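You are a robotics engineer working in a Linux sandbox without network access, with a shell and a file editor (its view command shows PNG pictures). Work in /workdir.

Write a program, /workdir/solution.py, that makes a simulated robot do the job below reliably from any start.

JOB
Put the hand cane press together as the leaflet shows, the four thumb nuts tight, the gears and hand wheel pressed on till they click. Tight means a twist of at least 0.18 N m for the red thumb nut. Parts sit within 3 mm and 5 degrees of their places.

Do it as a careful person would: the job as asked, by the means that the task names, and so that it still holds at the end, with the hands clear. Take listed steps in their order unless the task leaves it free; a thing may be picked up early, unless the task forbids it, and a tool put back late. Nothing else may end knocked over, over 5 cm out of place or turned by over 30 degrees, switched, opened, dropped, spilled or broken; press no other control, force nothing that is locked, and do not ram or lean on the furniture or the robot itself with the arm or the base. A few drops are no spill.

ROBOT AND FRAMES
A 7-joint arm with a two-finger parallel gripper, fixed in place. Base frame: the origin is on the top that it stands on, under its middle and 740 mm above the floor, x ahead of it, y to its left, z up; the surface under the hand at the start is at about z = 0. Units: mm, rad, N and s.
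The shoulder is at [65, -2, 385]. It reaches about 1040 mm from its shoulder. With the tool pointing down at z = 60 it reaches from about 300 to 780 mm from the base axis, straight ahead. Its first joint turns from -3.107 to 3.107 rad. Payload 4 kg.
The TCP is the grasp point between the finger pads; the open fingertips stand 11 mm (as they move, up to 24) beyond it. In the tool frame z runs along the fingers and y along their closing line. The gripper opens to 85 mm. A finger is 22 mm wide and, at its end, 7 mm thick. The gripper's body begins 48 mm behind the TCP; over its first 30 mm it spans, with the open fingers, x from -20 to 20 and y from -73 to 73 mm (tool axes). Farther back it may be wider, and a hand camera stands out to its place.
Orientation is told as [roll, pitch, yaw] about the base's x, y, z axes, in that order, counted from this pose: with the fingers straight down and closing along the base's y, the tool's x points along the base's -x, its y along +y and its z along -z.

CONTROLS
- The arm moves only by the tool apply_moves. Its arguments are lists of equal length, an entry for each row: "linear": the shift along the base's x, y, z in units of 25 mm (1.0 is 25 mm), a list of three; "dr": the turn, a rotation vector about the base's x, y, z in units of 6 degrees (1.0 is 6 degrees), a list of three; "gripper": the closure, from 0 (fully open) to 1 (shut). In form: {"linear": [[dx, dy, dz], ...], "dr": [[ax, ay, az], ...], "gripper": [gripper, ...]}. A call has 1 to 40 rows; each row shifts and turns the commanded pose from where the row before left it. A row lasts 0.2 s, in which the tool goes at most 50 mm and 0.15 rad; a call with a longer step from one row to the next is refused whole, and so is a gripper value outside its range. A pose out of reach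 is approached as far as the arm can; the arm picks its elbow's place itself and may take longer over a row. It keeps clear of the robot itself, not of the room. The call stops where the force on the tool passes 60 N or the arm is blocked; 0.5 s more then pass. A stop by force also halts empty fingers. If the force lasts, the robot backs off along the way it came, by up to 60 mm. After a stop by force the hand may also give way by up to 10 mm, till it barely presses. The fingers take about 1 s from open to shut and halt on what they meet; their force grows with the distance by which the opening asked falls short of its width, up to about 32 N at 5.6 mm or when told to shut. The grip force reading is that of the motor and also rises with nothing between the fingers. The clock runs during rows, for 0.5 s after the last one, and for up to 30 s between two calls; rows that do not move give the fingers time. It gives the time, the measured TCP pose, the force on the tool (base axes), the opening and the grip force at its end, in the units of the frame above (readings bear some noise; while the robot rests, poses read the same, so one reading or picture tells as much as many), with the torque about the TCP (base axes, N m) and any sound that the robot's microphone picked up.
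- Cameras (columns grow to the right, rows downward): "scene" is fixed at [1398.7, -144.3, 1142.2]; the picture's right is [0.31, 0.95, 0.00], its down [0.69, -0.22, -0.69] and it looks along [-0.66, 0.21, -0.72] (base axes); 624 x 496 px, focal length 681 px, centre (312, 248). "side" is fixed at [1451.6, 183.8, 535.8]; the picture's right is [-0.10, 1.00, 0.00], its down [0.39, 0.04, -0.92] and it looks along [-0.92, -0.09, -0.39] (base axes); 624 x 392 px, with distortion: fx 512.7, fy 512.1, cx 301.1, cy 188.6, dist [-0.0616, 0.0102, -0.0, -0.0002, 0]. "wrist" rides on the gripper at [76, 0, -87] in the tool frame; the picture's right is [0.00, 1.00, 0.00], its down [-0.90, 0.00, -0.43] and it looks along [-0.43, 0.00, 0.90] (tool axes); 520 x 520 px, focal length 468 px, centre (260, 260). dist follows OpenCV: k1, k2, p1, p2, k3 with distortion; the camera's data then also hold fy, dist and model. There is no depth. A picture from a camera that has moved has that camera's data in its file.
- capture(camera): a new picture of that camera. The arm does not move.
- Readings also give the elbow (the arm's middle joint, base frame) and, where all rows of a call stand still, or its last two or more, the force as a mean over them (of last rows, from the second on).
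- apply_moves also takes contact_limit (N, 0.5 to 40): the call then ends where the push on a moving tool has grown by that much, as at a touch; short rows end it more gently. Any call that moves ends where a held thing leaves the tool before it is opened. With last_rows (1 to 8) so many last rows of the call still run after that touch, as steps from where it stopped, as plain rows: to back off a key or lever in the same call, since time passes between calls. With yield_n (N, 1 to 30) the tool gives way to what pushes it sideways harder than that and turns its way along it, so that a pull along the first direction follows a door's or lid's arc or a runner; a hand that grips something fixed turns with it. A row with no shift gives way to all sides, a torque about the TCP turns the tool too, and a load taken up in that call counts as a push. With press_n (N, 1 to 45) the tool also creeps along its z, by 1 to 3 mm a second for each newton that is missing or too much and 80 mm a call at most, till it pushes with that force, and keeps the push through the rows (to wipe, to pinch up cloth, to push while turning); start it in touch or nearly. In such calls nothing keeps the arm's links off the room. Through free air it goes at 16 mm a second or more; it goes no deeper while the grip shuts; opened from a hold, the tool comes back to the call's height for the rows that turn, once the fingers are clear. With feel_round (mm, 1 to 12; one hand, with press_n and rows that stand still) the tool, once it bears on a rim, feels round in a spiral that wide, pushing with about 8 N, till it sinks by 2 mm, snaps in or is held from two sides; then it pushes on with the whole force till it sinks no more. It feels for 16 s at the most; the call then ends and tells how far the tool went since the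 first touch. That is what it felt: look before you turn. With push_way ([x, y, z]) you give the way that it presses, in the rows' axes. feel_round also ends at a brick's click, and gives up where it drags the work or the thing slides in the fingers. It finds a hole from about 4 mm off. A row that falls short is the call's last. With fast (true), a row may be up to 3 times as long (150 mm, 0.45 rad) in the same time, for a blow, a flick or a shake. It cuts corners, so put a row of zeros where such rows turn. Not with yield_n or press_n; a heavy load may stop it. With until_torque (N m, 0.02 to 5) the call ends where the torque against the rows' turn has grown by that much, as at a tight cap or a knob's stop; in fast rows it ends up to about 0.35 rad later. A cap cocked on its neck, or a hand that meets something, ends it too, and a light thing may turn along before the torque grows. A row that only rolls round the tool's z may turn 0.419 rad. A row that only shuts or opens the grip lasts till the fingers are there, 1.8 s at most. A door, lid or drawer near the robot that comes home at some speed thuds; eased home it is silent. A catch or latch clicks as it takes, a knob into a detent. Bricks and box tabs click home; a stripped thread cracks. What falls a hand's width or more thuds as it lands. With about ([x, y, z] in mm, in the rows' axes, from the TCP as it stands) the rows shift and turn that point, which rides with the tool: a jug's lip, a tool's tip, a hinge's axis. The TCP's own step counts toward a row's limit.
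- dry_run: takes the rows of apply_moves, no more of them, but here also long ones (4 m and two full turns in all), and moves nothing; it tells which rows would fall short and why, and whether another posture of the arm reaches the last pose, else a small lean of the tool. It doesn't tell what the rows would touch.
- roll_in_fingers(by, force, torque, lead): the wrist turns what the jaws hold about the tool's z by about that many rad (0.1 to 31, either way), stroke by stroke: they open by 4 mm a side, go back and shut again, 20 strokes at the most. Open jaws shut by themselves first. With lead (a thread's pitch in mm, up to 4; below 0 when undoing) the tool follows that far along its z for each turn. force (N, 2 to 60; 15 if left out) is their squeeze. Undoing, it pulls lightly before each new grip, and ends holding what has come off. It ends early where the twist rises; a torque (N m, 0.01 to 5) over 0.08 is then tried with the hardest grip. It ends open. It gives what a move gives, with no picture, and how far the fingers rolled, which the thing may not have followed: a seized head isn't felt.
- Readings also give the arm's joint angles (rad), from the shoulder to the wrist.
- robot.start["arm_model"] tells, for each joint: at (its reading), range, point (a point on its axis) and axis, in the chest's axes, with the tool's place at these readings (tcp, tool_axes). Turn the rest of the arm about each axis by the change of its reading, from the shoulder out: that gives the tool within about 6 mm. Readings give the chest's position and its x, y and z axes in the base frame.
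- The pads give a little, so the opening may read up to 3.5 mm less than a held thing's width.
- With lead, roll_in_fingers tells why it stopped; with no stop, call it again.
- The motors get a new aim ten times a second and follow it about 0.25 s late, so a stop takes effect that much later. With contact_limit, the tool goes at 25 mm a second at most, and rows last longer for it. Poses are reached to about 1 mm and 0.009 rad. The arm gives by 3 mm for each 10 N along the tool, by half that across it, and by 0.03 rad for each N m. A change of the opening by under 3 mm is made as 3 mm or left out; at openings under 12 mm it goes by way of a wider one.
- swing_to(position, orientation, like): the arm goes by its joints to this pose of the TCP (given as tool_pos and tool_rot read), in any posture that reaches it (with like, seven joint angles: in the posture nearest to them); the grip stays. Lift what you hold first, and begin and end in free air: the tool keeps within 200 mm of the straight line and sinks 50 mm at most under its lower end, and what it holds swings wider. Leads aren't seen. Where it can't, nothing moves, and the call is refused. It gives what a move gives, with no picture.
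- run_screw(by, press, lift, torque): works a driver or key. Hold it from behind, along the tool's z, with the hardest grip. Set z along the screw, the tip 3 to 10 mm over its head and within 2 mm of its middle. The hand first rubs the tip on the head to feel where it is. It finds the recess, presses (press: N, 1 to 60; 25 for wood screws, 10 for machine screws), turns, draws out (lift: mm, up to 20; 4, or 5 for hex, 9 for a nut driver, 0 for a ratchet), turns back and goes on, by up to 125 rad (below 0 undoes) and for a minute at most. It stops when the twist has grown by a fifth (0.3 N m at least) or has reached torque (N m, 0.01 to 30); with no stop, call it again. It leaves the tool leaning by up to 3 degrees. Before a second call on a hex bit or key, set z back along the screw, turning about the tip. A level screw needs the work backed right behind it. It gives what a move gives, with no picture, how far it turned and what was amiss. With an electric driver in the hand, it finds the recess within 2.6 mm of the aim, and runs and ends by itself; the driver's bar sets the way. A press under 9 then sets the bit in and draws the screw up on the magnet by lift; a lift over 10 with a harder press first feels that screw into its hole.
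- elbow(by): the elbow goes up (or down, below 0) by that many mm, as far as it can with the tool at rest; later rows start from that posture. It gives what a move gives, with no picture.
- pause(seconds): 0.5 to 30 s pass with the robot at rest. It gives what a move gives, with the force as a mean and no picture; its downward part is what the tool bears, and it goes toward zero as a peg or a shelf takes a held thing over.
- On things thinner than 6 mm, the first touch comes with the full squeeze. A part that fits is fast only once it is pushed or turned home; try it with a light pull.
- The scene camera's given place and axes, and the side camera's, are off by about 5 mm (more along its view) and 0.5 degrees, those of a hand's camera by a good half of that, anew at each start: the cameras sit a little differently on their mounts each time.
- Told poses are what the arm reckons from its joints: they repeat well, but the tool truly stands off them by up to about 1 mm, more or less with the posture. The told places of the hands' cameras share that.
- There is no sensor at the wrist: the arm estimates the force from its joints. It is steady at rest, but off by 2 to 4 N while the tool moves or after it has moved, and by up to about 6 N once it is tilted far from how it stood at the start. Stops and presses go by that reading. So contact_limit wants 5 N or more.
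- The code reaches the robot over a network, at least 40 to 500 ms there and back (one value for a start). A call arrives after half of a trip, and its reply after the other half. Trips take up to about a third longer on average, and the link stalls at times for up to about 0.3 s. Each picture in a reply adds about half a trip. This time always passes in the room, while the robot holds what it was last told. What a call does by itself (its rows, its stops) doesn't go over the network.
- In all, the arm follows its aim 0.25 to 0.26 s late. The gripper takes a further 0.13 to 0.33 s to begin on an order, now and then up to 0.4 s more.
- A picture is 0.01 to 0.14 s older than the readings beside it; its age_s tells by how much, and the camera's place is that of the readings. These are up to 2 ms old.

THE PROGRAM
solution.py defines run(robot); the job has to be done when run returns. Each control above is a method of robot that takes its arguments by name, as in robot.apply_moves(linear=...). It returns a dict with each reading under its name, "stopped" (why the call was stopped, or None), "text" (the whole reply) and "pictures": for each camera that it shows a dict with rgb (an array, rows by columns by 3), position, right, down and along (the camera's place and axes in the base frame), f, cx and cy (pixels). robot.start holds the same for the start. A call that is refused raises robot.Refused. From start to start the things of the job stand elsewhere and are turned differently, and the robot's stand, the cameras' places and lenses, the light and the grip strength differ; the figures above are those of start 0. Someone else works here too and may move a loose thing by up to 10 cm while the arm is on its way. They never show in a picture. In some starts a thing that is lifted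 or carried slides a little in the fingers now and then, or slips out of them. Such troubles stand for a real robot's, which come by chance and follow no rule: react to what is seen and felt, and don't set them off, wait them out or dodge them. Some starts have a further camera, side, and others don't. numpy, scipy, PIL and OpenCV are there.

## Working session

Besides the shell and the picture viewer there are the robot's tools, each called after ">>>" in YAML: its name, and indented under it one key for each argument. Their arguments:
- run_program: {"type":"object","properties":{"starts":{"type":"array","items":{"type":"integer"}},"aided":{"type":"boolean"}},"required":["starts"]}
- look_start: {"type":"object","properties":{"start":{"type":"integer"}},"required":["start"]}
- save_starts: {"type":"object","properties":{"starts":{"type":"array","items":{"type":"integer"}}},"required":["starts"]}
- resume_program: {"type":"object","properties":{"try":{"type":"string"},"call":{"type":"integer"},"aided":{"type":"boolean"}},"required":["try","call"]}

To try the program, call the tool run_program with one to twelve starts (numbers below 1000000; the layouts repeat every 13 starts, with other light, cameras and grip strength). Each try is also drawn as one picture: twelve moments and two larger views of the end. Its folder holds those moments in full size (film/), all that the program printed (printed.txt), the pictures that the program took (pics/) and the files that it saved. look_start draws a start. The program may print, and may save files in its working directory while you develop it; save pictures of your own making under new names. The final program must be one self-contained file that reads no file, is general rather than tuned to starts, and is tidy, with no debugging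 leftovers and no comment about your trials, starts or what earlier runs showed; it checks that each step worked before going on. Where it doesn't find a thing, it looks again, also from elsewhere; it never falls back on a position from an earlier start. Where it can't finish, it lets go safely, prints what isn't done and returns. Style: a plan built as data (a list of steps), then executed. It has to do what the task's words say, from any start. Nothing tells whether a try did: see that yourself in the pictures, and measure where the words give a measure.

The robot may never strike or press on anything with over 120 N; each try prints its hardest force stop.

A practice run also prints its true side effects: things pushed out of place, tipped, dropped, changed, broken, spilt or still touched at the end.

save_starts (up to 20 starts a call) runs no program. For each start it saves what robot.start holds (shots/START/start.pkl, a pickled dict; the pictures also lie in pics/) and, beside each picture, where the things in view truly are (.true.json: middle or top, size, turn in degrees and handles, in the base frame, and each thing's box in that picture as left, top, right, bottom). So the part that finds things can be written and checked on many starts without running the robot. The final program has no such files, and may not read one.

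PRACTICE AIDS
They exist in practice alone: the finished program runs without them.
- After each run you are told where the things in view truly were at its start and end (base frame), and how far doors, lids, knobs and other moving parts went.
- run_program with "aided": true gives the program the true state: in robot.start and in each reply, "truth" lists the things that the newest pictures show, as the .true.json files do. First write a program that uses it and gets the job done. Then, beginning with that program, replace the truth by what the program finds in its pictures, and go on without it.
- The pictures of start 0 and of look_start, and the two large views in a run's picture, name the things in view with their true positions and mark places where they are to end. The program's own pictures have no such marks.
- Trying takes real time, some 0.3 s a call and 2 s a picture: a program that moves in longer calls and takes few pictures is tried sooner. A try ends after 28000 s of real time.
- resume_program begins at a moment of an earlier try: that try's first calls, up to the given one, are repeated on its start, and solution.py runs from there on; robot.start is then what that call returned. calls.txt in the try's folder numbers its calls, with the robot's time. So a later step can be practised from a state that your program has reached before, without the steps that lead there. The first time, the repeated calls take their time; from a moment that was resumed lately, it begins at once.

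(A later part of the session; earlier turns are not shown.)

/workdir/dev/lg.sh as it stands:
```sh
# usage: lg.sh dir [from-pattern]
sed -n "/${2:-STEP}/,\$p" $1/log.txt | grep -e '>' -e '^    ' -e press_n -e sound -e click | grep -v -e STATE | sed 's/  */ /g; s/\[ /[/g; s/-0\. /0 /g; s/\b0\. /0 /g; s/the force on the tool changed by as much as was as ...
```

```bash
cd /workdir; bash dev/lg.sh runs/032_start9 "STEP brass gear" 150 | grep -v -e "search ('NONE', \[\])" -e "'board'" -e register -e entry | head -130; ls runs/032_start9/*hand_wheel.jpg | head -4
```

```text
 > STEP brass gear
 > search [('brass gear', 1.01, [733.0, 116.9, 31.1, -0.2, 0.1, 45.0])] 1.5s
 > search ('NONE', ['hand wheel']) 0.0s
 > choice 6.62 inf
 > pick 64 0.8 [-0.06 -0.06 -1. ]
 > hover 1.1 [0.14 -0.43 0.14 0 0 0 ]
 > gripped 44.8 45.5 [-0.09 -0.34 -0.63 0 0.01 0 ]
 > PRACTICE DROP 150
 > TROUBLE the part left the fingers [740. 124. 192.]
 > frame 0.91 [-0.13 -0.28 0.04 0 0 0 ]
 > search [('brass gear', 1.07, [695.2, 77.2, 10.6, 155.8, -77.2, -133.7])] 5.7s
 > search [('brass gear', 1.13, [695.1, 77.7, 11.2, 138.1, -77.3, -134.1])] 1.3s
 > choice inf 9.88
 > pick 64 0.2 [-0.01 -0.42 -0.91]
 > hover 1.14 [0.01 0.36 -0.2 0 0 0 ]
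 > gripped 45.2 45.5 [-0.56 0.28 -0.5 0 0 0 ]
 > carried 1.12 [-0.78 -0.32 -0.81 0.01 -0.01 0.01]
 > down None [-0.9 -0.3 0.8 0 0 0 ]
 > search [('brass gear', 1.07, [505.7, -235.1, 31.0, -3.9, 0.1, 49.9])] 0.7s
 > choice 1.99 inf
 > pick 64 0.2 [0.21 0.37 -0.9 ]
 > hover 1.13 [0.52 -0.54 0.31 0.01 0 0 ]
 > gripped 45.6 45.5 [-0.1 0.22 -0.08 0 0 0 ]
 > sight 1.13 [0.56 0.28 -0.37 -0.02 0 0 ] 1.2 [0.138 0.234 -0.568 -0.001 0.001 -0.001]
 > sight 1.1 [0.58 -0.23 0.2 0 0 0 ] 1.13 [0.589 0.357 -0.612 -0.001 0 -0.001]
 > entered None 4.2 lead 12
 > depth 1.14 [4. -0.24 -0.72 0 -0.01 0 ]
 > shoved 12 -1.5 False
 > shoved 21 -5.4 False
 > pulled -5.7 4.544405586790339
 > depth 0.76 [-9.82 3.28 1.1 0 0.4 -0.03]
 > check 1.06 [-2.2 -1. -0.6] 5.8 False
 > shoved 12 -1.2 False
 > shoved 21 -2.0 False
 > shoved 30 -3.6 False
 > TROUBLE the part is not in its seat [675. -65. 105.]
 > frame 0.93 [-0.75 -0.47 -0.15 0 0 0 ]
 > search ('NONE', ['brass gear']) 0.0s
 > choice inf 8.07
 > pick 64 0.5 [-0.23 -0.01 -0.97]
 > hover 0.0 [0 0 0 0 0 0.]
 > gripped 45.2 45.5 [-0.05 -0.19 -0.56 0 0 0 ]
 > carried 1.11 [0.09 -0.12 -0.31 0 0.01 0 ]
 > down None [0.3 -0.2 0.5 0 0 0 ]
 > search [('brass gear', 1.09, [505.4, -232.0, 31.2, -6.4, 0.0, 90.3])] 0.7s
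 > choice 1.94 inf
 > pick 64 0.2 [-0.04 -0.42 -0.91]
 > hover 1.16 [0.91 0.15 -0.13 0 -0.01 0 ]
 > gripped 45.2 45.5 [0.19 0.02 -0.32 0 0 0 ]
 > sight 1.15 [1.42 -0.04 0.03 0.01 0 0 ] 1.2 [0.042 0.411 -0.486 -0.001 0.001 0 ]
 > sight 1.1 [-0.03 -0.21 -0.42 0 0 0 ] 1.11 [0.044 0.403 -0.486 -0.001 0 0 ]
 > entered None 4.2 lead 12
 > depth 1.16 [4.36 0.27 0.51 0 0 0 ]
 > shoved 12 -2.0 True
 > pulled 0.4 -2.3469519472276867
 > check 1.02 [0.8 -0.1 -0.1] 1.0 True
 > STEP black gear
 > search [('black gear', 0.99, [771.6, 155.6, 30.9, -9.0, -0.1, 45.0])] 0.8s
 > choice 4.83 inf
 > pick 64 1.1 [0.11 -0.11 -0.99]
 > hover 1.03 [0.13 0.49 0.39 0 0.01 0 ]
 > gripped 45.6 45.5 [-0.34 -0.07 -0.52 0 0 0 ]
 > PRACTICE DROP 100
 > TROUBLE the part left the fingers [777. 165. 142.]
 > frame 0.91 [-0.13 -0.17 0.05 0 0 0 ]
 > search [('black gear', 0.93, [772.8, 154.7, 30.9, -10.3, 0.5, 45.1])] 5.2s
 > search [('black gear', 0.97, [773.0, 154.5, 30.8, -10.8, -0.1, 45.2])] 1.3s
 > search ('NONE', ['hand wheel']) 2.9s
 > choice 6.08 inf
 > pick 64 1.1 [0.13 -0.13 -0.98]
 > hover 1.03 [0.18 -0.18 0.16 0 0 0 ]
 > gripped 45.2 45.5 [0.24 -0.14 -0.1 0 0 0 ]
 > sight 1.04 [0.72 -0.24 0.27 -0.01 0 0 ] 1.2 [0.386 0.002 0.004 0 0 0 ]
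 > sight 1.05 [-0.02 -0.12 -0.3 0 0 0 ] 0.0 [0 0 0 0 0 0.]
 > entered None 25.0 lead 33
 > depth 1.02 [25.22 -0.32 -0.06 0 0 0 ]
 > shoved 12 -2.4 True
 > pulled -0.1 -0.9258469704045117
 > check 0.97 [0.2 0.1 0 ] 0.9 True
 > STEP hand wheel
 > search [('hand wheel', 1.09, [891.4, 211.6, 65.7, 0.0, 0.2, 45.2])] 3.2s
 > choice 4.23 inf
 > pick 33 2.0 [0.55 -0.12 -0.82]
 > hover 0.99 [0.26 0.46 -0.46 0 0 0 ]
 > gripped 15.6 15 [-0.24 0.7 0.21 0 0 0 ]
 > PRACTICE DROP 120
 > TROUBLE the part left the fingers [895. 230. 241.]
 > frame 0.92 [-0.14 0.11 0.05 0 0 0 ]
 > search [('hand wheel', 1.07, [863.4, 155.8, 23.9, -24.7, 79.8, 44.4])] 13.2s
 > search [('hand wheel', 0.99, [862.9, 155.6, 24.1, -24.3, 80.0, 44.8])] 3.3s
 > choice inf inf
 > TROUBLE the part cannot be gripped [800. 86. 134.]
 > frame 0.94 [0.16 0.09 -0.07 0 0 0 ]
 > search [('hand wheel', 0.99, [862.8, 155.4, 24.2, -24.1, 80.0, 44.9])] 3.1s
 > choice inf inf
 > TROUBLE the part cannot be gripped [799. 86. 134.]
 > frame 0.95 [-0.09 0.18 -0.05 0 0 0 ]
 > search [('hand wheel', 0.99, [863.0, 155.3, 24.2, -24.2, 80.0, 44.9])] 3.4s
 > choice inf inf
 > TROUBLE the part cannot be gripped [799. 86. 134.]
 > frame 0.94 [0.25 -0.25 -0.15 0 0 0 ]
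 > search [('hand wheel', 0.99, [863.0, 155.6, 24.2, -24.3, 80.0, 44.7])] 3.4s
 > choice inf inf
 > TROUBLE the part cannot be gripped [799. 86. 134.]
 > frame 0.96 [-0.15 0.15 -0.05 0 0 0 ]
 > search [('hand wheel', 1.0, [863.1, 155.3, 24.3, -24.4, 80.0, 44.7])] 3.2s
 > choice inf inf
 > TROUBLE the part cannot be gripped [800. 86. 134.]
 > frame 0.95 [-0.05 0.07 -0.13 0 0 0 ]
 > search [('hand wheel', 0.99, [862.9, 155.3, 24.2, -24.3, 80.0, 44.8])] 3.2s
 > choice inf inf
 > TROUBLE the part cannot be gripped [800. 85. 134.]
 > frame 0.95 [0.06 -0.17 -0.12 0 0 0 ]
 > search [('hand wheel', 0.99, [863.0, 155.6, 24.4, -24.4, 80.0, 44.7])] 3.1s
 > choice inf inf
 > TROUBLE the part cannot be gripped [799. 85. 134.]
 > frame 0.96 [0.01 0.23 -0.14 0 0 0 ]
 > search [('hand wheel', 1.0, [862.9, 155.5, 24.2, -24.2, 80.0, 44.9])] 3.2s
 > choice inf inf
 > TROUBLE the part cannot be gripped [800. 86. 134.]
runs/032_start9/o009_hand_wheel.jpg
runs/032_start9/o296_hand_wheel.jpg
runs/032_start9/o333_hand_wheel.jpg
runs/032_start9/o389_hand_wheel.jpg
```

```bash
cd /workdir; ls; wc -l src/*.py; cat dev/drop.txt; cat dev/s_dev.py; ls runs | tail -8
```

```text
data
dev
final.py
pics
runs
shots
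solution.py
src
start0
v
   247 src/a_geom.py
   143 src/b_parts.py
   400 src/c_vision.py
   169 src/d_arm.py
   313 src/e_world.py
   271 src/f_eyes.py
   261 src/g_plan.py
   409 src/h_job.py
  2213 total
{'brass gear':150,'black gear':100,'hand wheel':120}
import sys; sys.path.insert(0,'/workdir/dev')
import harness as H
from harness import *
def practise_drops(job,spec):
    """practice only: opens the fingers once after the first lift of the named steps, to exercise the recovery."""
    pick=Job.pick; todo=dict(spec)
    def p(self,part,choice,step):
        pick(self,part,choice,step)
        h=todo.pop(step.name,None)
        if h is not None:
            note('PRACTICE DROP',h); self.pilot.go(self.pilot.raised(self.arm.aim,h)); self.arm.set_gap(min(85,self.arm.gap+12)); self.arm.follow([self.arm.aim]*3); self.arm.set_gap(0); self.pilot.check_hold()
    Job.pick=p
def run(robot):
    robot=H.spy(robot); stop=open('/workdir/dev/stop.txt').read().strip()
    if robot.start['clock']>1: job=H.restore(robot.start); h_job.ATTEMPTS=int(open('/workdir/dev/tries.txt').read())
    else:
        job=Job(robot); job.survey()
    rng=np.random.default_rng(int(abs(robot.start['tool_pos'][0])*10)+int(time.time())//3600)
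    practise_drops(job,eval(open('/workdir/dev/drop.txt').read()))
    for k,step in enumerate(PLAN):
        if step.name in job.table.seated: continue
        job.arm.follow([job.arm.aim]); H.save(job,f'{k:02d}')
        if stop and step.name.startswith(stop): break
        note('STEP',step.name)
        try: job.carry_out(step)
        except Trouble as t: print('FAILED',t); break
    job.finish(); H.save(job,'end'); print('cpu',round(time.process_time()))
030_start32
030_start33
030_start34
030_start35
030_start36
030_start38
031_start9
032_start9
```

```bash
cd /workdir; cat src/g_plan.py
```

```text
from f_eyes import *  # part

# ---------------------------------------------------------------------- plan


class Step(NamedTuple):
    """One part to mount, and how. Its seat and the way out of it are in the frame's axes. The part meets its guides
    `lead` mm from the seat, is clear of the press from `clear` mm on, and slides home by itself from `drop` mm."""
    name: str
    kind: Kind
    method: str
    seat: np.ndarray
    out: np.ndarray
    lead: float
    clear: float
    drop: float = 0.0


def from_above(name, kind, method, place, guides_top, drop=0.0, overhang=14.0):
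    height = place[2]
    return Step(name, kind, method, pose(place), Z, guides_top - height, STUD_TOP + overhang - height, drop)


def on_shaft(name, kind, place, axle, shaft_end, depth):
    return Step(name, kind, "press_on", shift(place, 0, axle), X, shaft_end + depth - place, shaft_end + depth - place + 25)


def pair(name, kind, height, guides_top, drop=0.0):
    return [from_above(f"{name} on the {side} side", kind, "lay", (s * POST_X, 0, height), guides_top, drop)
            for s, side in zip(SIDES, ("drive", "far"))]


LOWER_AXLE, UPPER_AXLE = SLOT_FLOOR + 19.6, SLOT_FLOOR + 65.6

PLAN = [
    from_above("juice pan", PAN, "lay", (0, 0, BASE_TOP), BASE_TOP + 6.5),
    from_above("pulp sieve", SIEVE, "lay", (0, 0, BASE_TOP + 17.2), BASE_TOP + 23.2),
    *pair("bronze bearing", BRONZE, SLOT_FLOOR, POST_TOP, drop=30),
    from_above("grooved roller", GROOVED, "lay", (0, 0, LOWER_AXLE), LOWER_AXLE + 22, overhang=25),
    *pair("white spacer bearing", WHITE, SLOT_FLOOR + 20, POST_TOP),
    from_above("fluted roller", FLUTED, "lay", (0, 0, UPPER_AXLE), UPPER_AXLE + 22, overhang=25),
    *pair("black pressure bearing", BLACK, SLOT_FLOOR + 66, POST_TOP),
    *pair("yoke", YOKE, POST_TOP, STUD_TOP),
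    *[from_above(f"thumb nut {k + 1}", NUT, "screw", (s * POST_X, t * STUD_Y, POST_TOP + 10.8), STUD_TOP + 1, overhang=24)
      for k, (s, t) in enumerate(((1, 1), (-1, -1), (1, -1), (-1, 1)))],
    on_shaft("brass gear", BRASS_GEAR, 86.7, LOWER_AXLE, 92.4, 6),
    on_shaft("black gear", BLACK_GEAR, 86.7, UPPER_AXLE, 113.8, 6),
    on_shaft("hand wheel", WHEEL, 104, UPPER_AXLE, 113.8, 10.3),
]


# ------------------------------------------------------------ choosing grips

HOVER = 40.0
HUB_FACES = {BRASS_GEAR: 6.0, BLACK_GEAR: 6.0, WHEEL: 9.7}
LENS_PLACE = (76, 0, -87)


class Choice(NamedTuple):
    """How a part is moved: the grip, the opening to come with, and the part's pose where it is to go."""
    cost: float
    grip: Grip = None
    gap: float = None
    target: np.ndarray = None


def back(T, distance):
    return T @ shift(z=-distance)


def in_sight(kind, T, tool, table):
    """The share of a part at a pose that the press leaves open to the wrist camera."""
    return open_share(carry(T, kind.shape.filling[:20]), carry(tool, LENS_PLACE), table.press())


def pinch(room):
    """The cost of having only so much room."""
    return math.inf if room < 0.3 else max(0, 6 - room) ** 2 / 12


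def cheapest(options, extra_cost, least=math.inf):
    """Of (cost, item) pairs in rising order, the one that is cheapest with its extra cost, which is slow to reckon."""
    best = None
    for cost, item in options:
        if cost >= least:
            break
        cost += extra_cost(item)
        if cost < least:
            best, least = item, cost
    return least, best


def remembered(function):
    """The function, with its results kept for poses and numbers that come again."""
    known = {}

    def recall(*given):
        key = (np.round(np.hstack([np.ravel(value) for value in given]), 2) + 0.0).tobytes()
        if key not in known:
            known[key] = function(*given)
        return known[key]
    return recall


class Planner:
    """Chooses how to move a loose part to its seat for a step: in one grip, or by way of a free spot."""

    def __init__(self, pilot, part, step):
        self.pilot, self.arm, self.table = pilot, pilot.arm, pilot.table
        self.part, self.kind, self.step = part, part.kind, step
        self.twins = self.kind.twins[::3 if len(self.kind.twins) > 60 else 1]
        self.mount_strain, self.mount_room = remembered(self.mount_strain), remembered(self.mount_room)
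        self.pick_room, self.onward = remembered(self.pick_room), remembered(self.onward)

    def pick_strain(self, T):
        if T[2, 2] > -0.45:
            return math.inf
        again = sum(2 * ramp(abs((T - P) / (1, 1, 1, 60)).max(), 0.4, 0) for P in self.table.tried)
        return max(self.arm.strain(P) for P in (T, back(T, HOVER), shift(z=25) @ T)) + 2 * (1 + T[2, 2]) + again

    def pick_room(self, T, width):
        """The cost of the lack of room for the hand on the table, and the opening with which it is least."""
        costs = []
        for spare in (9, 6, 3.5):
            gap, room = min(width + 2 * spare, OPEN_GAP), 6.0
            way = [*(back(T, distance) for distance in (0, 12, 25, HOVER)), *(shift(z=up) @ back(T, HOVER) for up in (40, 80, 120))]
            for P, opening in [(T, width), *((P, gap) for P in way), *((shift(z=up) @ T, width) for up in (25, 60, 110))]:
                if room > 0:
                    room = self.pilot.room(P, opening, but=self.part, cap=room, floor=3)
            costs.append((pinch(room) + 2 * max(0, 2 - room) + (9 - spare) / 6, gap))
            if room >= 5:
                break
        return min(costs)

    def way_in(self, T):
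        """From a tool pose at the seat, the poses from the deepest that is needed to the one clear of the press."""
        out = self.table.way_out(self.step)
        return [pose(out * distance) @ T for distance in np.linspace(self.step.drop, self.step.clear, 5)]

    def mount_strain(self, T):
        if T[2, 2] > -0.4:
            return math.inf
        short_turn = max(0, -2 * self.arm.posture(T).joints[6]) if self.step.method == "screw" else 0
        return max(self.arm.strain(P) for P in self.way_in(T)[::4]) + 2 * (1 + T[2, 2]) + short_turn

    def mount_room(self, T, width):
        room = 6.0
        for P, gap in itertools.product(self.way_in(T), (width, width + 10)):
            if room > 0:
                room = self.pilot.room(P, gap, but=self.part, cap=room)
        return pinch(room)

    def mount_view(self, T, target):
        """The cost of the press hiding the part from the camera as it meets its guides."""
        away = pose(self.table.way_out(self.step) * (self.step.lead + 5))
        return 1.5 * (1 - in_sight(self.kind, away @ target, away @ T, self.table)) ** 2

    def direct(self, lying=None):
        """The best way to take the part straight to its seat from where it lies."""
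        lying = self.part.T if lying is None else lying
        targets = self.table.seat(self.step) @ self.twins
        options = []
        for grip in GRIPS[self.kind]:
            cost = grip.cost + self.pick_strain(lying @ grip.T) if grip.mounts else math.inf
            if cost < math.inf:
                options += [(cost + self.mount_strain(target @ grip.T), (grip, target)) for target in targets]

        def lack_of_room(option):
            grip, target = option
            cost = self.mount_room(target @ grip.T, grip.width)
            if cost < math.inf:
                cost += self.pick_room(lying @ grip.T, grip.width)[0] + self.mount_view(target @ grip.T, target)
            return cost

        cost, best = cheapest(rising(options), lack_of_room)
        return Choice(cost, best[0], self.pick_room(lying @ best[0].T, best[0].width)[1], best[1]) if best else Choice(cost)

    def hold(self, lying=None, among=None):
        """The best grip on the part as it lies."""
        lying = self.part.T if lying is None else lying
        options = [(grip.cost + self.pick_strain(lying @ grip.T), grip) for grip in filter(among, GRIPS[self.kind])]
        cost, grip = cheapest(rising(options), lambda grip: self.pick_room(lying @ grip.T, grip.width)[0])
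        return Choice(cost, grip, self.pick_room(lying @ grip.T, grip.width)[1]) if grip else Choice(cost)

    def push(self, gap):
        """The best tool pose from which the fingertips, on either side of the shaft, push the part home."""
        seat = self.table.seat(self.step)
        face = pose(self.part.T[:3, 3], seat[:3, :3]) @ shift(HUB_FACES[self.kind], 0, 0)
        options = []
        for turn, tilt, side in itertools.product(range(-40, 41, 10), (10, 15, 20, 28, 36, 45), SIDES):
            T = (face @ spin(X, turn * RAD) @ shift(z=-3) @ spin(Y, tilt * RAD) @ shift(11, 0, fingertip(gap))
                 @ pose(turn=TOOL_DOWN) @ spin(Z, (1 - side) * math.pi / 2))
            options.append((self.mount_strain(T) + abs(turn) / 40 - tilt / 45, T))

        def lack_of_room(T):
            out = seat[:3, 0]
            own = min(apart(body, self.part, 6) for body in self.pilot.movers(pose(4 * out) @ T, gap, None))
            return pinch(min(own + 2, *(self.pilot.room(pose(way * out) @ T, gap, but=self.part, cap=6) for way in (-4, 10, 25))))

        return cheapest(rising(options), lack_of_room)[1]

    def lean(self, lying):
        """By what angle the part leans from the way it stands in the press."""
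        return math.acos(np.clip((lying @ self.kind.twins)[:, 2, 2].max(), -1, 1))

    def onward(self, lying):
        """What it costs to get the part to its seat from a pose at a free spot."""
        if self.lean(lying) < 0.2:
            return min(self.direct(lying).cost, 12)
        return min(self.hold(lying, among=lambda grip: grip.T[2, 2] < -0.7 and grip.cost < 2).cost, 8)

    def rests(self):
        """Poses in which the part can be left at the best few free spots, each with its least cost."""
        kind = self.kind

        def drawback(spot, room):
            upright = min(self.pick_strain(pose(spot + 25 * Z, (turn @ pose(turn=TOOL_DOWN))[:3, :3])) for turn in half_turns(Z))
            return min(upright, 6) + max(0, 70 - room) / 25 + norm(spot - self.part.middle) / 1000

        spots = []
        for cost, spot in rising((drawback(spot, room), spot) for spot, room in self.table.free_spots(self.part)):
            if len(spots) < 3 and all(norm(spot - other) > 50 for _, other in spots):
                spots.append((cost, spot))
        for (cost, spot), rest, flip in itertools.product(spots, kind.rests, kind.flips):
            T = pose(spot) @ rest @ pose(-kind.shape.middle) @ flip
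            T = shift(z=rise(kind.shape, T, self.table.boards)[0]) @ T
            yield cost - spots[0][0] + (12 + 4 * self.lean(T) if self.lean(T) > 0.2 else 3 * (kind in RACKS)), T

    def relay(self, hold=None, most=math.inf):
        """The best way, at a cost under most, to take the part to a free spot from which it is easily mounted.

        It may also go into its rack or, with the hold that the hand has on it now, back to where it came from.
        """
        grips, rests = [hold] if hold else GRIPS[self.kind], list(self.rests()) if self.kind.stands else []
        if hold and norm((self.part.middle - self.table.frame.middle)[:2]) > 125:
            rests.append((-1.0, self.part.T))
        if self.kind in self.table.berths:
            berth = self.table.berths[self.kind]
            rests += [(2.0, turn @ berth) for turn in half_turns(Z, at=berth[:3, 3])]
        taking = np.array([0.0 if hold else grip.cost + self.pick_strain(self.part.T @ grip.T) for grip in grips])
        grips, taking = list(itertools.compress(grips, taking < math.inf)), taking[taking < math.inf]
        if not (grips and rests):
            return Choice(math.inf)
        targets = np.array([T for _, T in rests])[:, None] @ self.twins
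        upward = targets[:, :, 2, :3] @ np.array([grip.T[:3, 2] for grip in grips]).T
        costs = np.array([cost for cost, _ in rests])[:, None, None] + taking + np.where(upward < -0.45, 2 * (1 + upward), math.inf)
        order = np.argsort(costs, None)
        take_room = functools.cache(lambda g: (0.0, None) if hold else self.pick_room(self.part.T @ grips[g].T, grips[g].width))
        options = ((cost, (r, t, g)) for cost, r, t, g in zip(costs.flat[order], *np.unravel_index(order, costs.shape))
                   if cost == math.inf or take_room(g)[0] < math.inf)

        def other_costs(option):
            r, t, g = option
            T = targets[r, t] @ grips[g].T
            cost = take_room(g)[0] + self.pick_strain(T) - 2 * (1 + T[2, 2])
            if cost < math.inf:
                cost += self.pick_room(T, grips[g].width)[0]
            return cost + self.onward(rests[r][1]) if cost < math.inf and not hold else cost

        cost, best = cheapest(itertools.islice(options, 1500), other_costs, most)
        return Choice(cost, grips[best[2]], take_room(best[2])[1], targets[best[:2]]) if best else Choice(math.inf)
```

```bash
cd /workdir; cat src/h_job.py
```

```text
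from g_plan import *  # part

# ----------------------------------------------------------------------- job

ATTEMPTS = 9
AWKWARD = 5.0
TIGHT = 0.35
ENTRY_TRIES = ((0, 0), (-1.3, 0), (1.3, 0), (0, 1.3), (0, -1.3))


class Job:
    """Carries out the steps."""

    def __init__(self, robot):
        self.arm, self.table = Arm(robot), Table()
        self.pilot = Pilot(self.arm, self.table)
        self.eyes = Eyes(self.pilot)
        self.troubles = (Trouble, robot.Refused)
        self.taken = None    # the part that was last picked up, as it lay
        self.parted = None   # that part, as it was when it left the fingers unplanned or at its seat
        self.fast = False    # whether it has clicked, has been found tight, or needs neither

    def survey(self):
        for attempt in range(3):
            try:
                self.eyes.find_frame()
                self.eyes.find_furniture()
                return self.eyes.take_stock(self.wanted())
            except self.troubles as trouble:
                print(f"survey: {trouble}")
        raise Trouble("gave up on the survey")

    def wanted(self):
        return Counter(step.kind for step in PLAN if step.name not in self.table.seated)

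    def carry_out(self, step):
        """Mounts a step's part; after any trouble it looks at the table anew and tries again."""
        self.table.tried = []
        for attempt in range(ATTEMPTS):
            try:
                if attempt:
                    self.recover(step)
                if step.name not in self.table.seated:
                    target = self.fetch(step).target
                    getattr(self, step.method)(step, target)
                    if not self.settle(step, target):
                        raise Trouble("the part is not in its seat")
                return
            except self.troubles as trouble:
                print(f"{step.name}: {trouble}")
                note("TROUBLE", trouble, self.arm.now[:3, 3].round())
        raise Trouble(f"gave up on the {step.name}")

    def recover(self, step):
        """Frees the hand and finds the frame and the loose parts again."""
        self.free_hand(step)
        views = self.eyes.review_frame()
        if self.parted:
            seat = self.table.seat(step)
            if norm((self.parted.middle - seat[:3, 3])[:2]) < 100 and self.settle(step, seat):
                return
        if self.parted:
            views += self.eyes.look(self.parted.middle * (1, 1, 0), (420, 360), 2)
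        self.eyes.take_stock(self.wanted(), views)
        self.parted = None

    def free_hand(self, step):
        """Draws the hand back from the press, and sets down what it holds."""
        arm, pilot = self.arm, self.pilot
        arm.aim = arm.now
        if pilot.held and arm.gap < 4:
            self.parted, pilot.held = Body(pilot.held.kind, arm.now @ pilot.held.T), None
        if pilot.held:
            self.draw_out(step)
            relay = Planner(pilot, self.taken, step_for(self.taken)).relay(Grip(inverse(pilot.held.T), arm.gap, 0.0, False))
            if not relay.grip:
                raise Trouble("there is nowhere to set the part down")
            self.set_down(self.taken, relay.target)
        pilot.go(pilot.raised(arm.aim, STUD_TOP + 30))
        arm.set_gap(OPEN_GAP)

    def draw_out(self, step):
        """Takes the held part back out of its guides, if it is at its seat."""
        held, seat, out = self.arm.now @ self.pilot.held.T, self.table.seat(step), self.table.way_out(step)
        depth = (held - seat)[:3, 3] @ out
        if depth < step.clear and norm((held - seat)[:3, 3] - depth * out) < 30:
            self.pilot.go(self.arm.within_reach(pose(out * (step.clear - depth)) @ self.arm.aim), 12)

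    def finish(self):
        """Leaves the hand empty and clear of the work, and tells what is not done."""
        left = [step for step in PLAN if step.name not in self.table.seated]
        try:
            self.free_hand((left or PLAN)[0])
            self.pilot.go(self.pilot.raised(self.arm.aim, 320))
        except self.troubles as trouble:
            print(f"clearing the hand: {trouble}")
        print("not done: " + ", ".join(step.name for step in left) if left else "The press is put together.")

    # Taking a part and setting it down

    def fetch(self, step):
        """Takes a part in a grip with which it can be mounted, by way of free spots if need be."""
        if not any(part.kind is step.kind for part in self.table.loose):
            self.table.loose.append(self.eyes.hunt(step.kind, (self.taken or self.table.frame).middle))
        parts = [part for part in self.table.loose if part.kind is step.kind]
        part = min(parts, key=lambda part: (not self.table.on_frame(part), Planner(self.pilot, part, step).direct().cost))
        for _ in range(5):
            self.arm.set_gap(OPEN_GAP)
            self.eyes.locate(part)
            planner = Planner(self.pilot, part, step)
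            direct = planner.direct()
            relay = planner.relay(most=direct.cost - 2) if direct.cost > AWKWARD + 3 * (part.kind in RACKS) else Choice(math.inf)
            note("choice", round(direct.cost, 2), round(relay.cost, 2))
            if relay.grip:
                self.pick(part, relay, step)
                self.set_down(part, relay.target)
            elif direct.grip:
                self.pick(part, direct, step)
                return direct
            else:
                self.make_room(part)
        raise Trouble("the part cannot be gripped for mounting")

    def make_room(self, part):
        """Moves the nearest loose part that can be moved out of the way."""
        for other in sorted(self.table.loose, key=lambda other: apart(part, other, 100)):
            if other is not part and apart(part, other, 100) < 70:
                self.eyes.locate(other)
                relay = Planner(self.pilot, other, step_for(other)).relay()
                if relay.grip:
                    self.pick(other, relay, step_for(other))
                    return self.set_down(other, relay.target)
        raise Trouble("the part cannot be gripped")

    def grasp(self, part, choice):
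        """Comes up to a part, looks at it once more, and shuts the fingers on it."""
        arm, pilot = self.arm, self.pilot
        note("pick", round(choice.gap), round(choice.grip.cost, 1), (part.T @ choice.grip.T)[:3, 2].round(2))
        self.table.tried.append(part.T @ choice.grip.T)
        arm.set_gap(choice.gap)
        pilot.travel(back(part.T @ choice.grip.T, HOVER))
        view, others = self.eyes.snap(), self.table.bodies(part)
        seen = self.eyes.refit(part, [view], others, [1, 1, 0.5], 0.015)
        note("hover", round(seen.rating, 2), offset(part.T, seen.T).round(2))
        if seen.rating > 0.55:
            part.T = seen.T
        elif view.shows(carry(part.T, part.kind.shape.filling), others).mean() > 0.3:
            raise Trouble("the part is no longer where it was")
        T = part.T @ choice.grip.T
        pilot.go(back(T, 20), rest=False)
        if arm.line(T, 5, contact_limit=9) and offset(arm.now, T)[2] > 2.5:
            pilot.go(back(T, HOVER))
            raise Trouble("the fingers met something")
        arm.set_gap(0)
        note("gripped", arm.gap, choice.grip.width, offset(T, arm.now).round(2))
        if abs(arm.gap - choice.grip.width + 1) > 3.5:
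            arm.set_gap(choice.gap)
            pilot.go(back(T, HOVER))
            raise Trouble("the grip is not on the part")

    def pick(self, part, choice, step):
        arm, pilot = self.arm, self.pilot
        self.grasp(part, choice)
        self.table.loose.remove(part)
        self.taken, self.parted, self.fast = part, None, step.method == "lay"
        pilot.held = Body(part.kind, inverse(arm.now) @ part.T)
        pilot.held.T[1, 3] = inverse(choice.grip.T)[1, 3]
        self.draw_out(step)
        pilot.go(arm.within_reach(shift(z=45) @ arm.aim), 15)

    def let_go(self):
        """Opens the fingers a little, and gives the part as it then stands."""
        part = Body(self.pilot.held.kind, self.arm.now @ self.pilot.held.T)
        self.pilot.held = None
        self.arm.set_gap(self.arm.gap + 11)
        return part

    def set_down(self, part, target):
        """Sets the held part down on the table."""
        arm, pilot = self.arm, self.pilot
        pilot.travel(arm.within_reach(shift(z=28) @ target @ inverse(pilot.held.T)))
        view = self.eyes.snap()
        seen = self.eyes.held_part(view, self.table.bodies())
        note("carried", round(seen.rating, 2), offset(self.arm.now @ pilot.held.T, seen.T).round(2))
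        show("carried", [view], [seen])
        held = inverse(arm.now) @ seen.T if seen.rating > 0.6 else pilot.held.T
        home = target @ inverse(held)
        pilot.go(shift(z=18) @ home, rest=False)
        stopped = arm.line(shift(z=-0.5) @ home, 4, contact_limit=6)
        note("down", stopped, offset(home, arm.now).round(1))
        pilot.check_hold()
        part.T = arm.now @ held
        self.table.loose.append(part)
        self.let_go()
        pilot.go(back(arm.aim, HOVER), 15)

    # Mounting a part

    def sight(self, step, target):
        """The tool pose that has the held part in its seat, from a picture of it and, as far as it shows, the frame."""
        table, pilot = self.table, self.pilot
        view = self.eyes.snap()
        held = self.eyes.held_part(view, table.press())
        others = table.press()[1:] + [held]
        frame = self.eyes.refit(table.frame, [view], others, [1.2, 1.2, 0.5], 0.002, 0.1)
        note("sight", round(held.rating, 2), offset(self.arm.now @ pilot.held.T, held.T).round(2), round(frame.rating, 2), offset(table.frame.T, frame.T).round(3))
        show("sight", [view], [held, frame], others=[held] + table.press()[1:])
        if held.rating < 0.5:
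            held = Body(held.kind, self.arm.now @ pilot.held.T)
            if view.shows(carry(held.T, held.kind.shape.filling), table.press()).mean() > 0.25:
                raise Trouble("the part has shifted in the fingers")
        if frame.rating < 0.4 and view.shows(carry(frame.T, FRAME.shape.filling), others).mean() > 0.5:
            raise Trouble("the frame is not where it was")
        pilot.held = Body(held.kind, inverse(self.arm.now) @ held.T)
        seat = frame.T @ inverse(table.frame.T) @ target if frame.rating > 0.75 else target
        return seat @ inverse(pilot.held.T)

    def insert(self, step, target):
        """Brings the held part to its guides and into them; gives its seat as seen, and the tool pose that has it there."""
        pilot, out = self.pilot, self.table.way_out(step)
        across = self.table.frame.T[:3, :3] @ np.c_[np.cross(step.out, Y), Y]
        before = [shift(z=height) @ pose(out * step.clear) @ target for height in (0, 40, 80)]
        before = next((T for T in before if in_sight(step.kind, T, T @ inverse(pilot.held.T), self.table) > 0.6), before[-1])
        pilot.travel(self.arm.within_reach(before @ inverse(pilot.held.T)))
        home = self.sight(step, target)
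        pilot.go(pose(out * step.clear) @ home, 15, rest=False)
        pilot.ease(pose(out * (step.lead + 5)) @ home)
        for aside in ENTRY_TRIES:
            home = self.sight(step, target)
            seat, entered = home @ pilot.held.T, self.enter(step, pose(across @ aside) @ home)
            if entered is not None and (step.method != "press_on" or self.depth_seen(step, seat) < step.lead - 4.5):
                return seat, entered
            pilot.go(pose(out * (step.lead + 6)) @ home, 6)
        raise Trouble("the part does not go in")

    def enter(self, step, home):
        """Moves the held part into its guides, feeling for them if it has to; gives the tool's pose at the seat, or None."""
        arm, held, out = self.arm, self.pilot.held, self.table.way_out(step)
        overhang = home[:3, :3] @ (fingertip(arm.gap) * Z - held.middle)
        entry = pose(0.02 * (overhang - out * (overhang @ out))) @ home
        self.pilot.go(pose(out * (step.lead + 2.5)) @ entry)
        note("entry", offset(pose(out * (step.lead + 2.5)) @ entry, arm.now).round(2))
        stopped = arm.line(pose(out * max(step.lead - 8, 2)) @ entry, 3, contact_limit=7)
        short = (arm.now[:3, 3] - home[:3, 3]) @ out
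        note("entered", stopped, round(short, 1), "lead", round(step.lead))
        self.pilot.check_hold()
        if not stopped or short < step.lead - 2.5:
            return home
        if step.kind is not WHEEL:
            arm.follow([arm.aim] * 3, press_n=8, feel_round=3, push_way=(-out).tolist())
            short = (arm.now[:3, 3] - home[:3, 3]) @ out
            note("felt", round(short, 1), offset(home, arm.now).round(2))
            if short < step.lead - 1.5:
                return pose(-short * out) @ arm.now
        return None

    def depth_seen(self, step, seat):
        """How far the held part is short of its seat. Held by its knob, the wheel swivels at a push too light to be felt."""
        view = self.eyes.snap()
        held = self.eyes.held_part(view, self.table.press())
        if held.rating > 0.6:
            self.pilot.held = Body(held.kind, inverse(self.arm.now) @ held.T)
        note("depth", round(held.rating, 2), offset(seat, self.arm.now @ self.pilot.held.T).round(2))
        show("depth", [view], [held], others=self.table.press())
        return (self.arm.now @ self.pilot.held.T - seat)[:3, 3] @ self.table.way_out(step)

    def lay(self, step, target):
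        """Lowers the held part into its seat and lets go."""
        arm, out = self.arm, self.table.way_out(step)
        home = self.insert(step, target)[1]
        depth = next(depth for depth in np.arange(-2, step.clear, 2.0)
                     if self.pilot.room(pose(out * depth) @ home, arm.gap + 10, cap=3) > 1.5 or depth >= step.drop)
        stopped = arm.line(pose(out * depth) @ home, 5, contact_limit=7)
        note("laid", depth, stopped, offset(home, arm.now).round(2), arm.force)
        self.pilot.check_hold()
        if (arm.now[:3, 3] - home[:3, 3]) @ out > max(depth, 0) + 5:
            raise Trouble("the part sticks on its way in")
        self.parted = self.let_go()
        self.pilot.go(pose(out * step.clear) @ home)

    def screw(self, step, target):
        """Sets the held nut on its stud, starts the thread, and turns the nut down till it is tight."""
        arm, pilot, out = self.arm, self.pilot, self.table.way_out(step)
        seat, home = self.insert(step, target)
        note("on stud", offset(home, arm.now).round(2), arm.force, arm.joints[6])
        turns = np.arange(0.14, min(3.0, arm.joints[6] + 2.8), 0.14)
        arm.follow([turned_at(seat[:3, 3], spin(-out, turn)) @ arm.aim for turn in turns], press_n=5)
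        note("started", len(turns), (inverse(seat) @ arm.now)[:3, 3].round(2), arm.force, arm.joints[6])
        pilot.check_hold()
        self.parted = self.let_go()
        self.run_down(seat, np.clip((self.parted.T - seat)[:3, 3] @ out, 0, step.lead))

    def run_down(self, seat, height):
        """Rolls a nut that stands so high above its seat down its thread, till the twist tells that it is tight."""
        arm, out = self.arm, seat[:3, 2]
        for _ in range(6):
            upright = tip_onto(arm.now[:3, 2], -out) @ arm.now
            grasp = pose(seat[:3, 3] + out * (height + 5 + fingertip(NUT_WIDTH)), upright[:3, :3])
            self.pilot.go(grasp)
            stopped = arm.roll(31, TIGHT, THREAD_PITCH)
            height = max(0.0, height - arm.reply["fingers rolled"] / (2 * math.pi) * THREAD_PITCH)
            note("rolled", round(height, 1), (inverse(seat) @ arm.now)[:3, 3].round(2), arm.force, arm.reply["ft_torque"])
            if stopped and "torque asked" in stopped:
                self.fast = True
                break
        self.pilot.go(pose(out * HOVER) @ arm.aim)

    def press_on(self, step, target):
        """Slides the held part onto its shaft and pushes till it clicks; a light pull then centres the roller again."""
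        out = self.table.way_out(step)
        seat, home = self.insert(step, target)
        self.shove(home, out, (12, 21))
        self.pilot.check_hold()
        self.arm.line(pose(out * 3 * self.fast) @ self.arm.now, 2)
        note("pulled", round((self.arm.now - home)[:3, 3] @ out, 1), self.arm.force @ out)
        if not self.fast and self.depth_seen(step, seat) > step.lead - 7:
            raise Trouble("the part sticks on its way in")
        self.parted = self.let_go()
        self.pilot.go(pose(out * step.clear) @ home)

    def shove(self, T, out, forces):
        """Pushes past a tool pose, with one force after another, till something clicks."""
        self.arm.clicked = False
        for force in forces:
            if not self.arm.clicked:
                self.arm.line(pose(-out * (5 + 0.7 * force)) @ T, 3, contact_limit=force)
                note("shoved", force, round((self.arm.now - T)[:3, 3] @ out, 1), self.arm.clicked)
        self.fast = self.arm.clicked

    # Checking a part, and making it fast

    def settle(self, step, target):
        """Looks at a step's seat, and makes fast a part that is loose on its stud or shaft. Tells whether it is seated."""
        table = self.table
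        seat = inverse(table.frame.T) @ target
        for tries_left in (3, 2, 1, 0):
            self.arm.set_gap(OPEN_GAP)
            part = self.eyes.part_at_seat(step, seat)
            clicked = self.fast and step.method == "press_on"
            if not (part or clicked):
                return False
            seen = inverse(table.frame.T) @ part.T if part else seat
            miss = carry(seen, step.kind.shape.middle) - carry(seat, step.kind.shape.middle)
            depth, aside = miss @ step.out, norm(np.cross(miss, step.out))
            note("check", part and round(part.rating, 2), miss.round(1), round(step.kind.turn_apart(seat, seen) / RAD, 1), self.fast)
            off_centre = step.kind in (PAN, SIEVE) and 1.6 < norm((seen - step.seat)[:2, 3]) < 8 and abs(depth) < 2
            if (off_centre or (clicked and depth < -1.3)) and tries_left > 1:
                self.centre(step, part)
            elif clicked or (self.fast and norm(miss) < 2.8 and step.kind.turn_apart(seat, seen) < 4.5 * RAD):
                table.seated[step.name], self.parted = Body(step.kind, seen), None
                return True
            elif step.method == "lay" or aside > 3 or depth > step.lead - 1 or not tries_left:
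                break
            elif step.method == "screw":
                self.tighten(step, part, table.frame.T @ seat, depth)
            elif not self.push_home(step, part):
                part.T = part.T @ step.kind.flips[-1]
                break
        self.parted = None
        table.loose.append(part)
        return False

    def tighten(self, step, nut, seat, height):
        """Comes down over a nut that is on its stud, and runs it down."""
        grasps = [seat @ turn @ shift(z=height + 5 + fingertip(NUT_WIDTH)) @ pose(turn=TOOL_DOWN) for turn in round_about(Z, 12)]
        self.arm.set_gap(NUT_WIDTH + 14)
        self.pilot.travel(back(min(grasps, key=lambda T: abs(self.arm.posture(T).joints[6] - 1)), HOVER))
        self.run_down(seat, max(height, 0))

    def push_home(self, step, part):
        """Pushes a part along its shaft with the fingertips; tells whether it clicked."""
        out = self.table.way_out(step)
        T = Planner(self.pilot, part, step).push(22)
        if T is not None:
            self.arm.set_gap(22)
            with self.table.with_loose(part):
                self.pilot.travel(pose(out * 25) @ T)
            self.shove(pose(-out * max(0, (part.T - self.table.seat(step))[:3, 3] @ out)) @ T, out, (12, 21, 30))
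            self.pilot.go(pose(out * 25) @ T, 8)
        return self.fast

    def centre(self, step, part):
        """Takes hold of a part that has play in its seat, or whose roller has, and draws it to the middle of that play."""
        arm, out = self.arm, self.table.way_out(step)
        choice = Planner(self.pilot, part, step).hold()
        if choice.grip:
            way = (self.table.frame.T @ step.seat - part.T)[:3, 3] * (1, 1, 0)
            way = out * (way @ out + 1) if step.method == "press_on" else way
            with self.table.with_loose(part):
                self.grasp(part, choice)
            arm.line(pose(way) @ arm.aim, 2)
            note("centred", way.round(1), arm.force)
            arm.set_gap(choice.gap)
            self.pilot.go(back(arm.aim, HOVER), 15)


def step_for(part):
    return next(step for step in PLAN if step.kind is part.kind)


def run(robot):
    job = Job(robot)
    try:
        job.survey()
        for step in PLAN:
            job.carry_out(step)
    except Trouble as trouble:
        print(trouble)
    job.finish()
```

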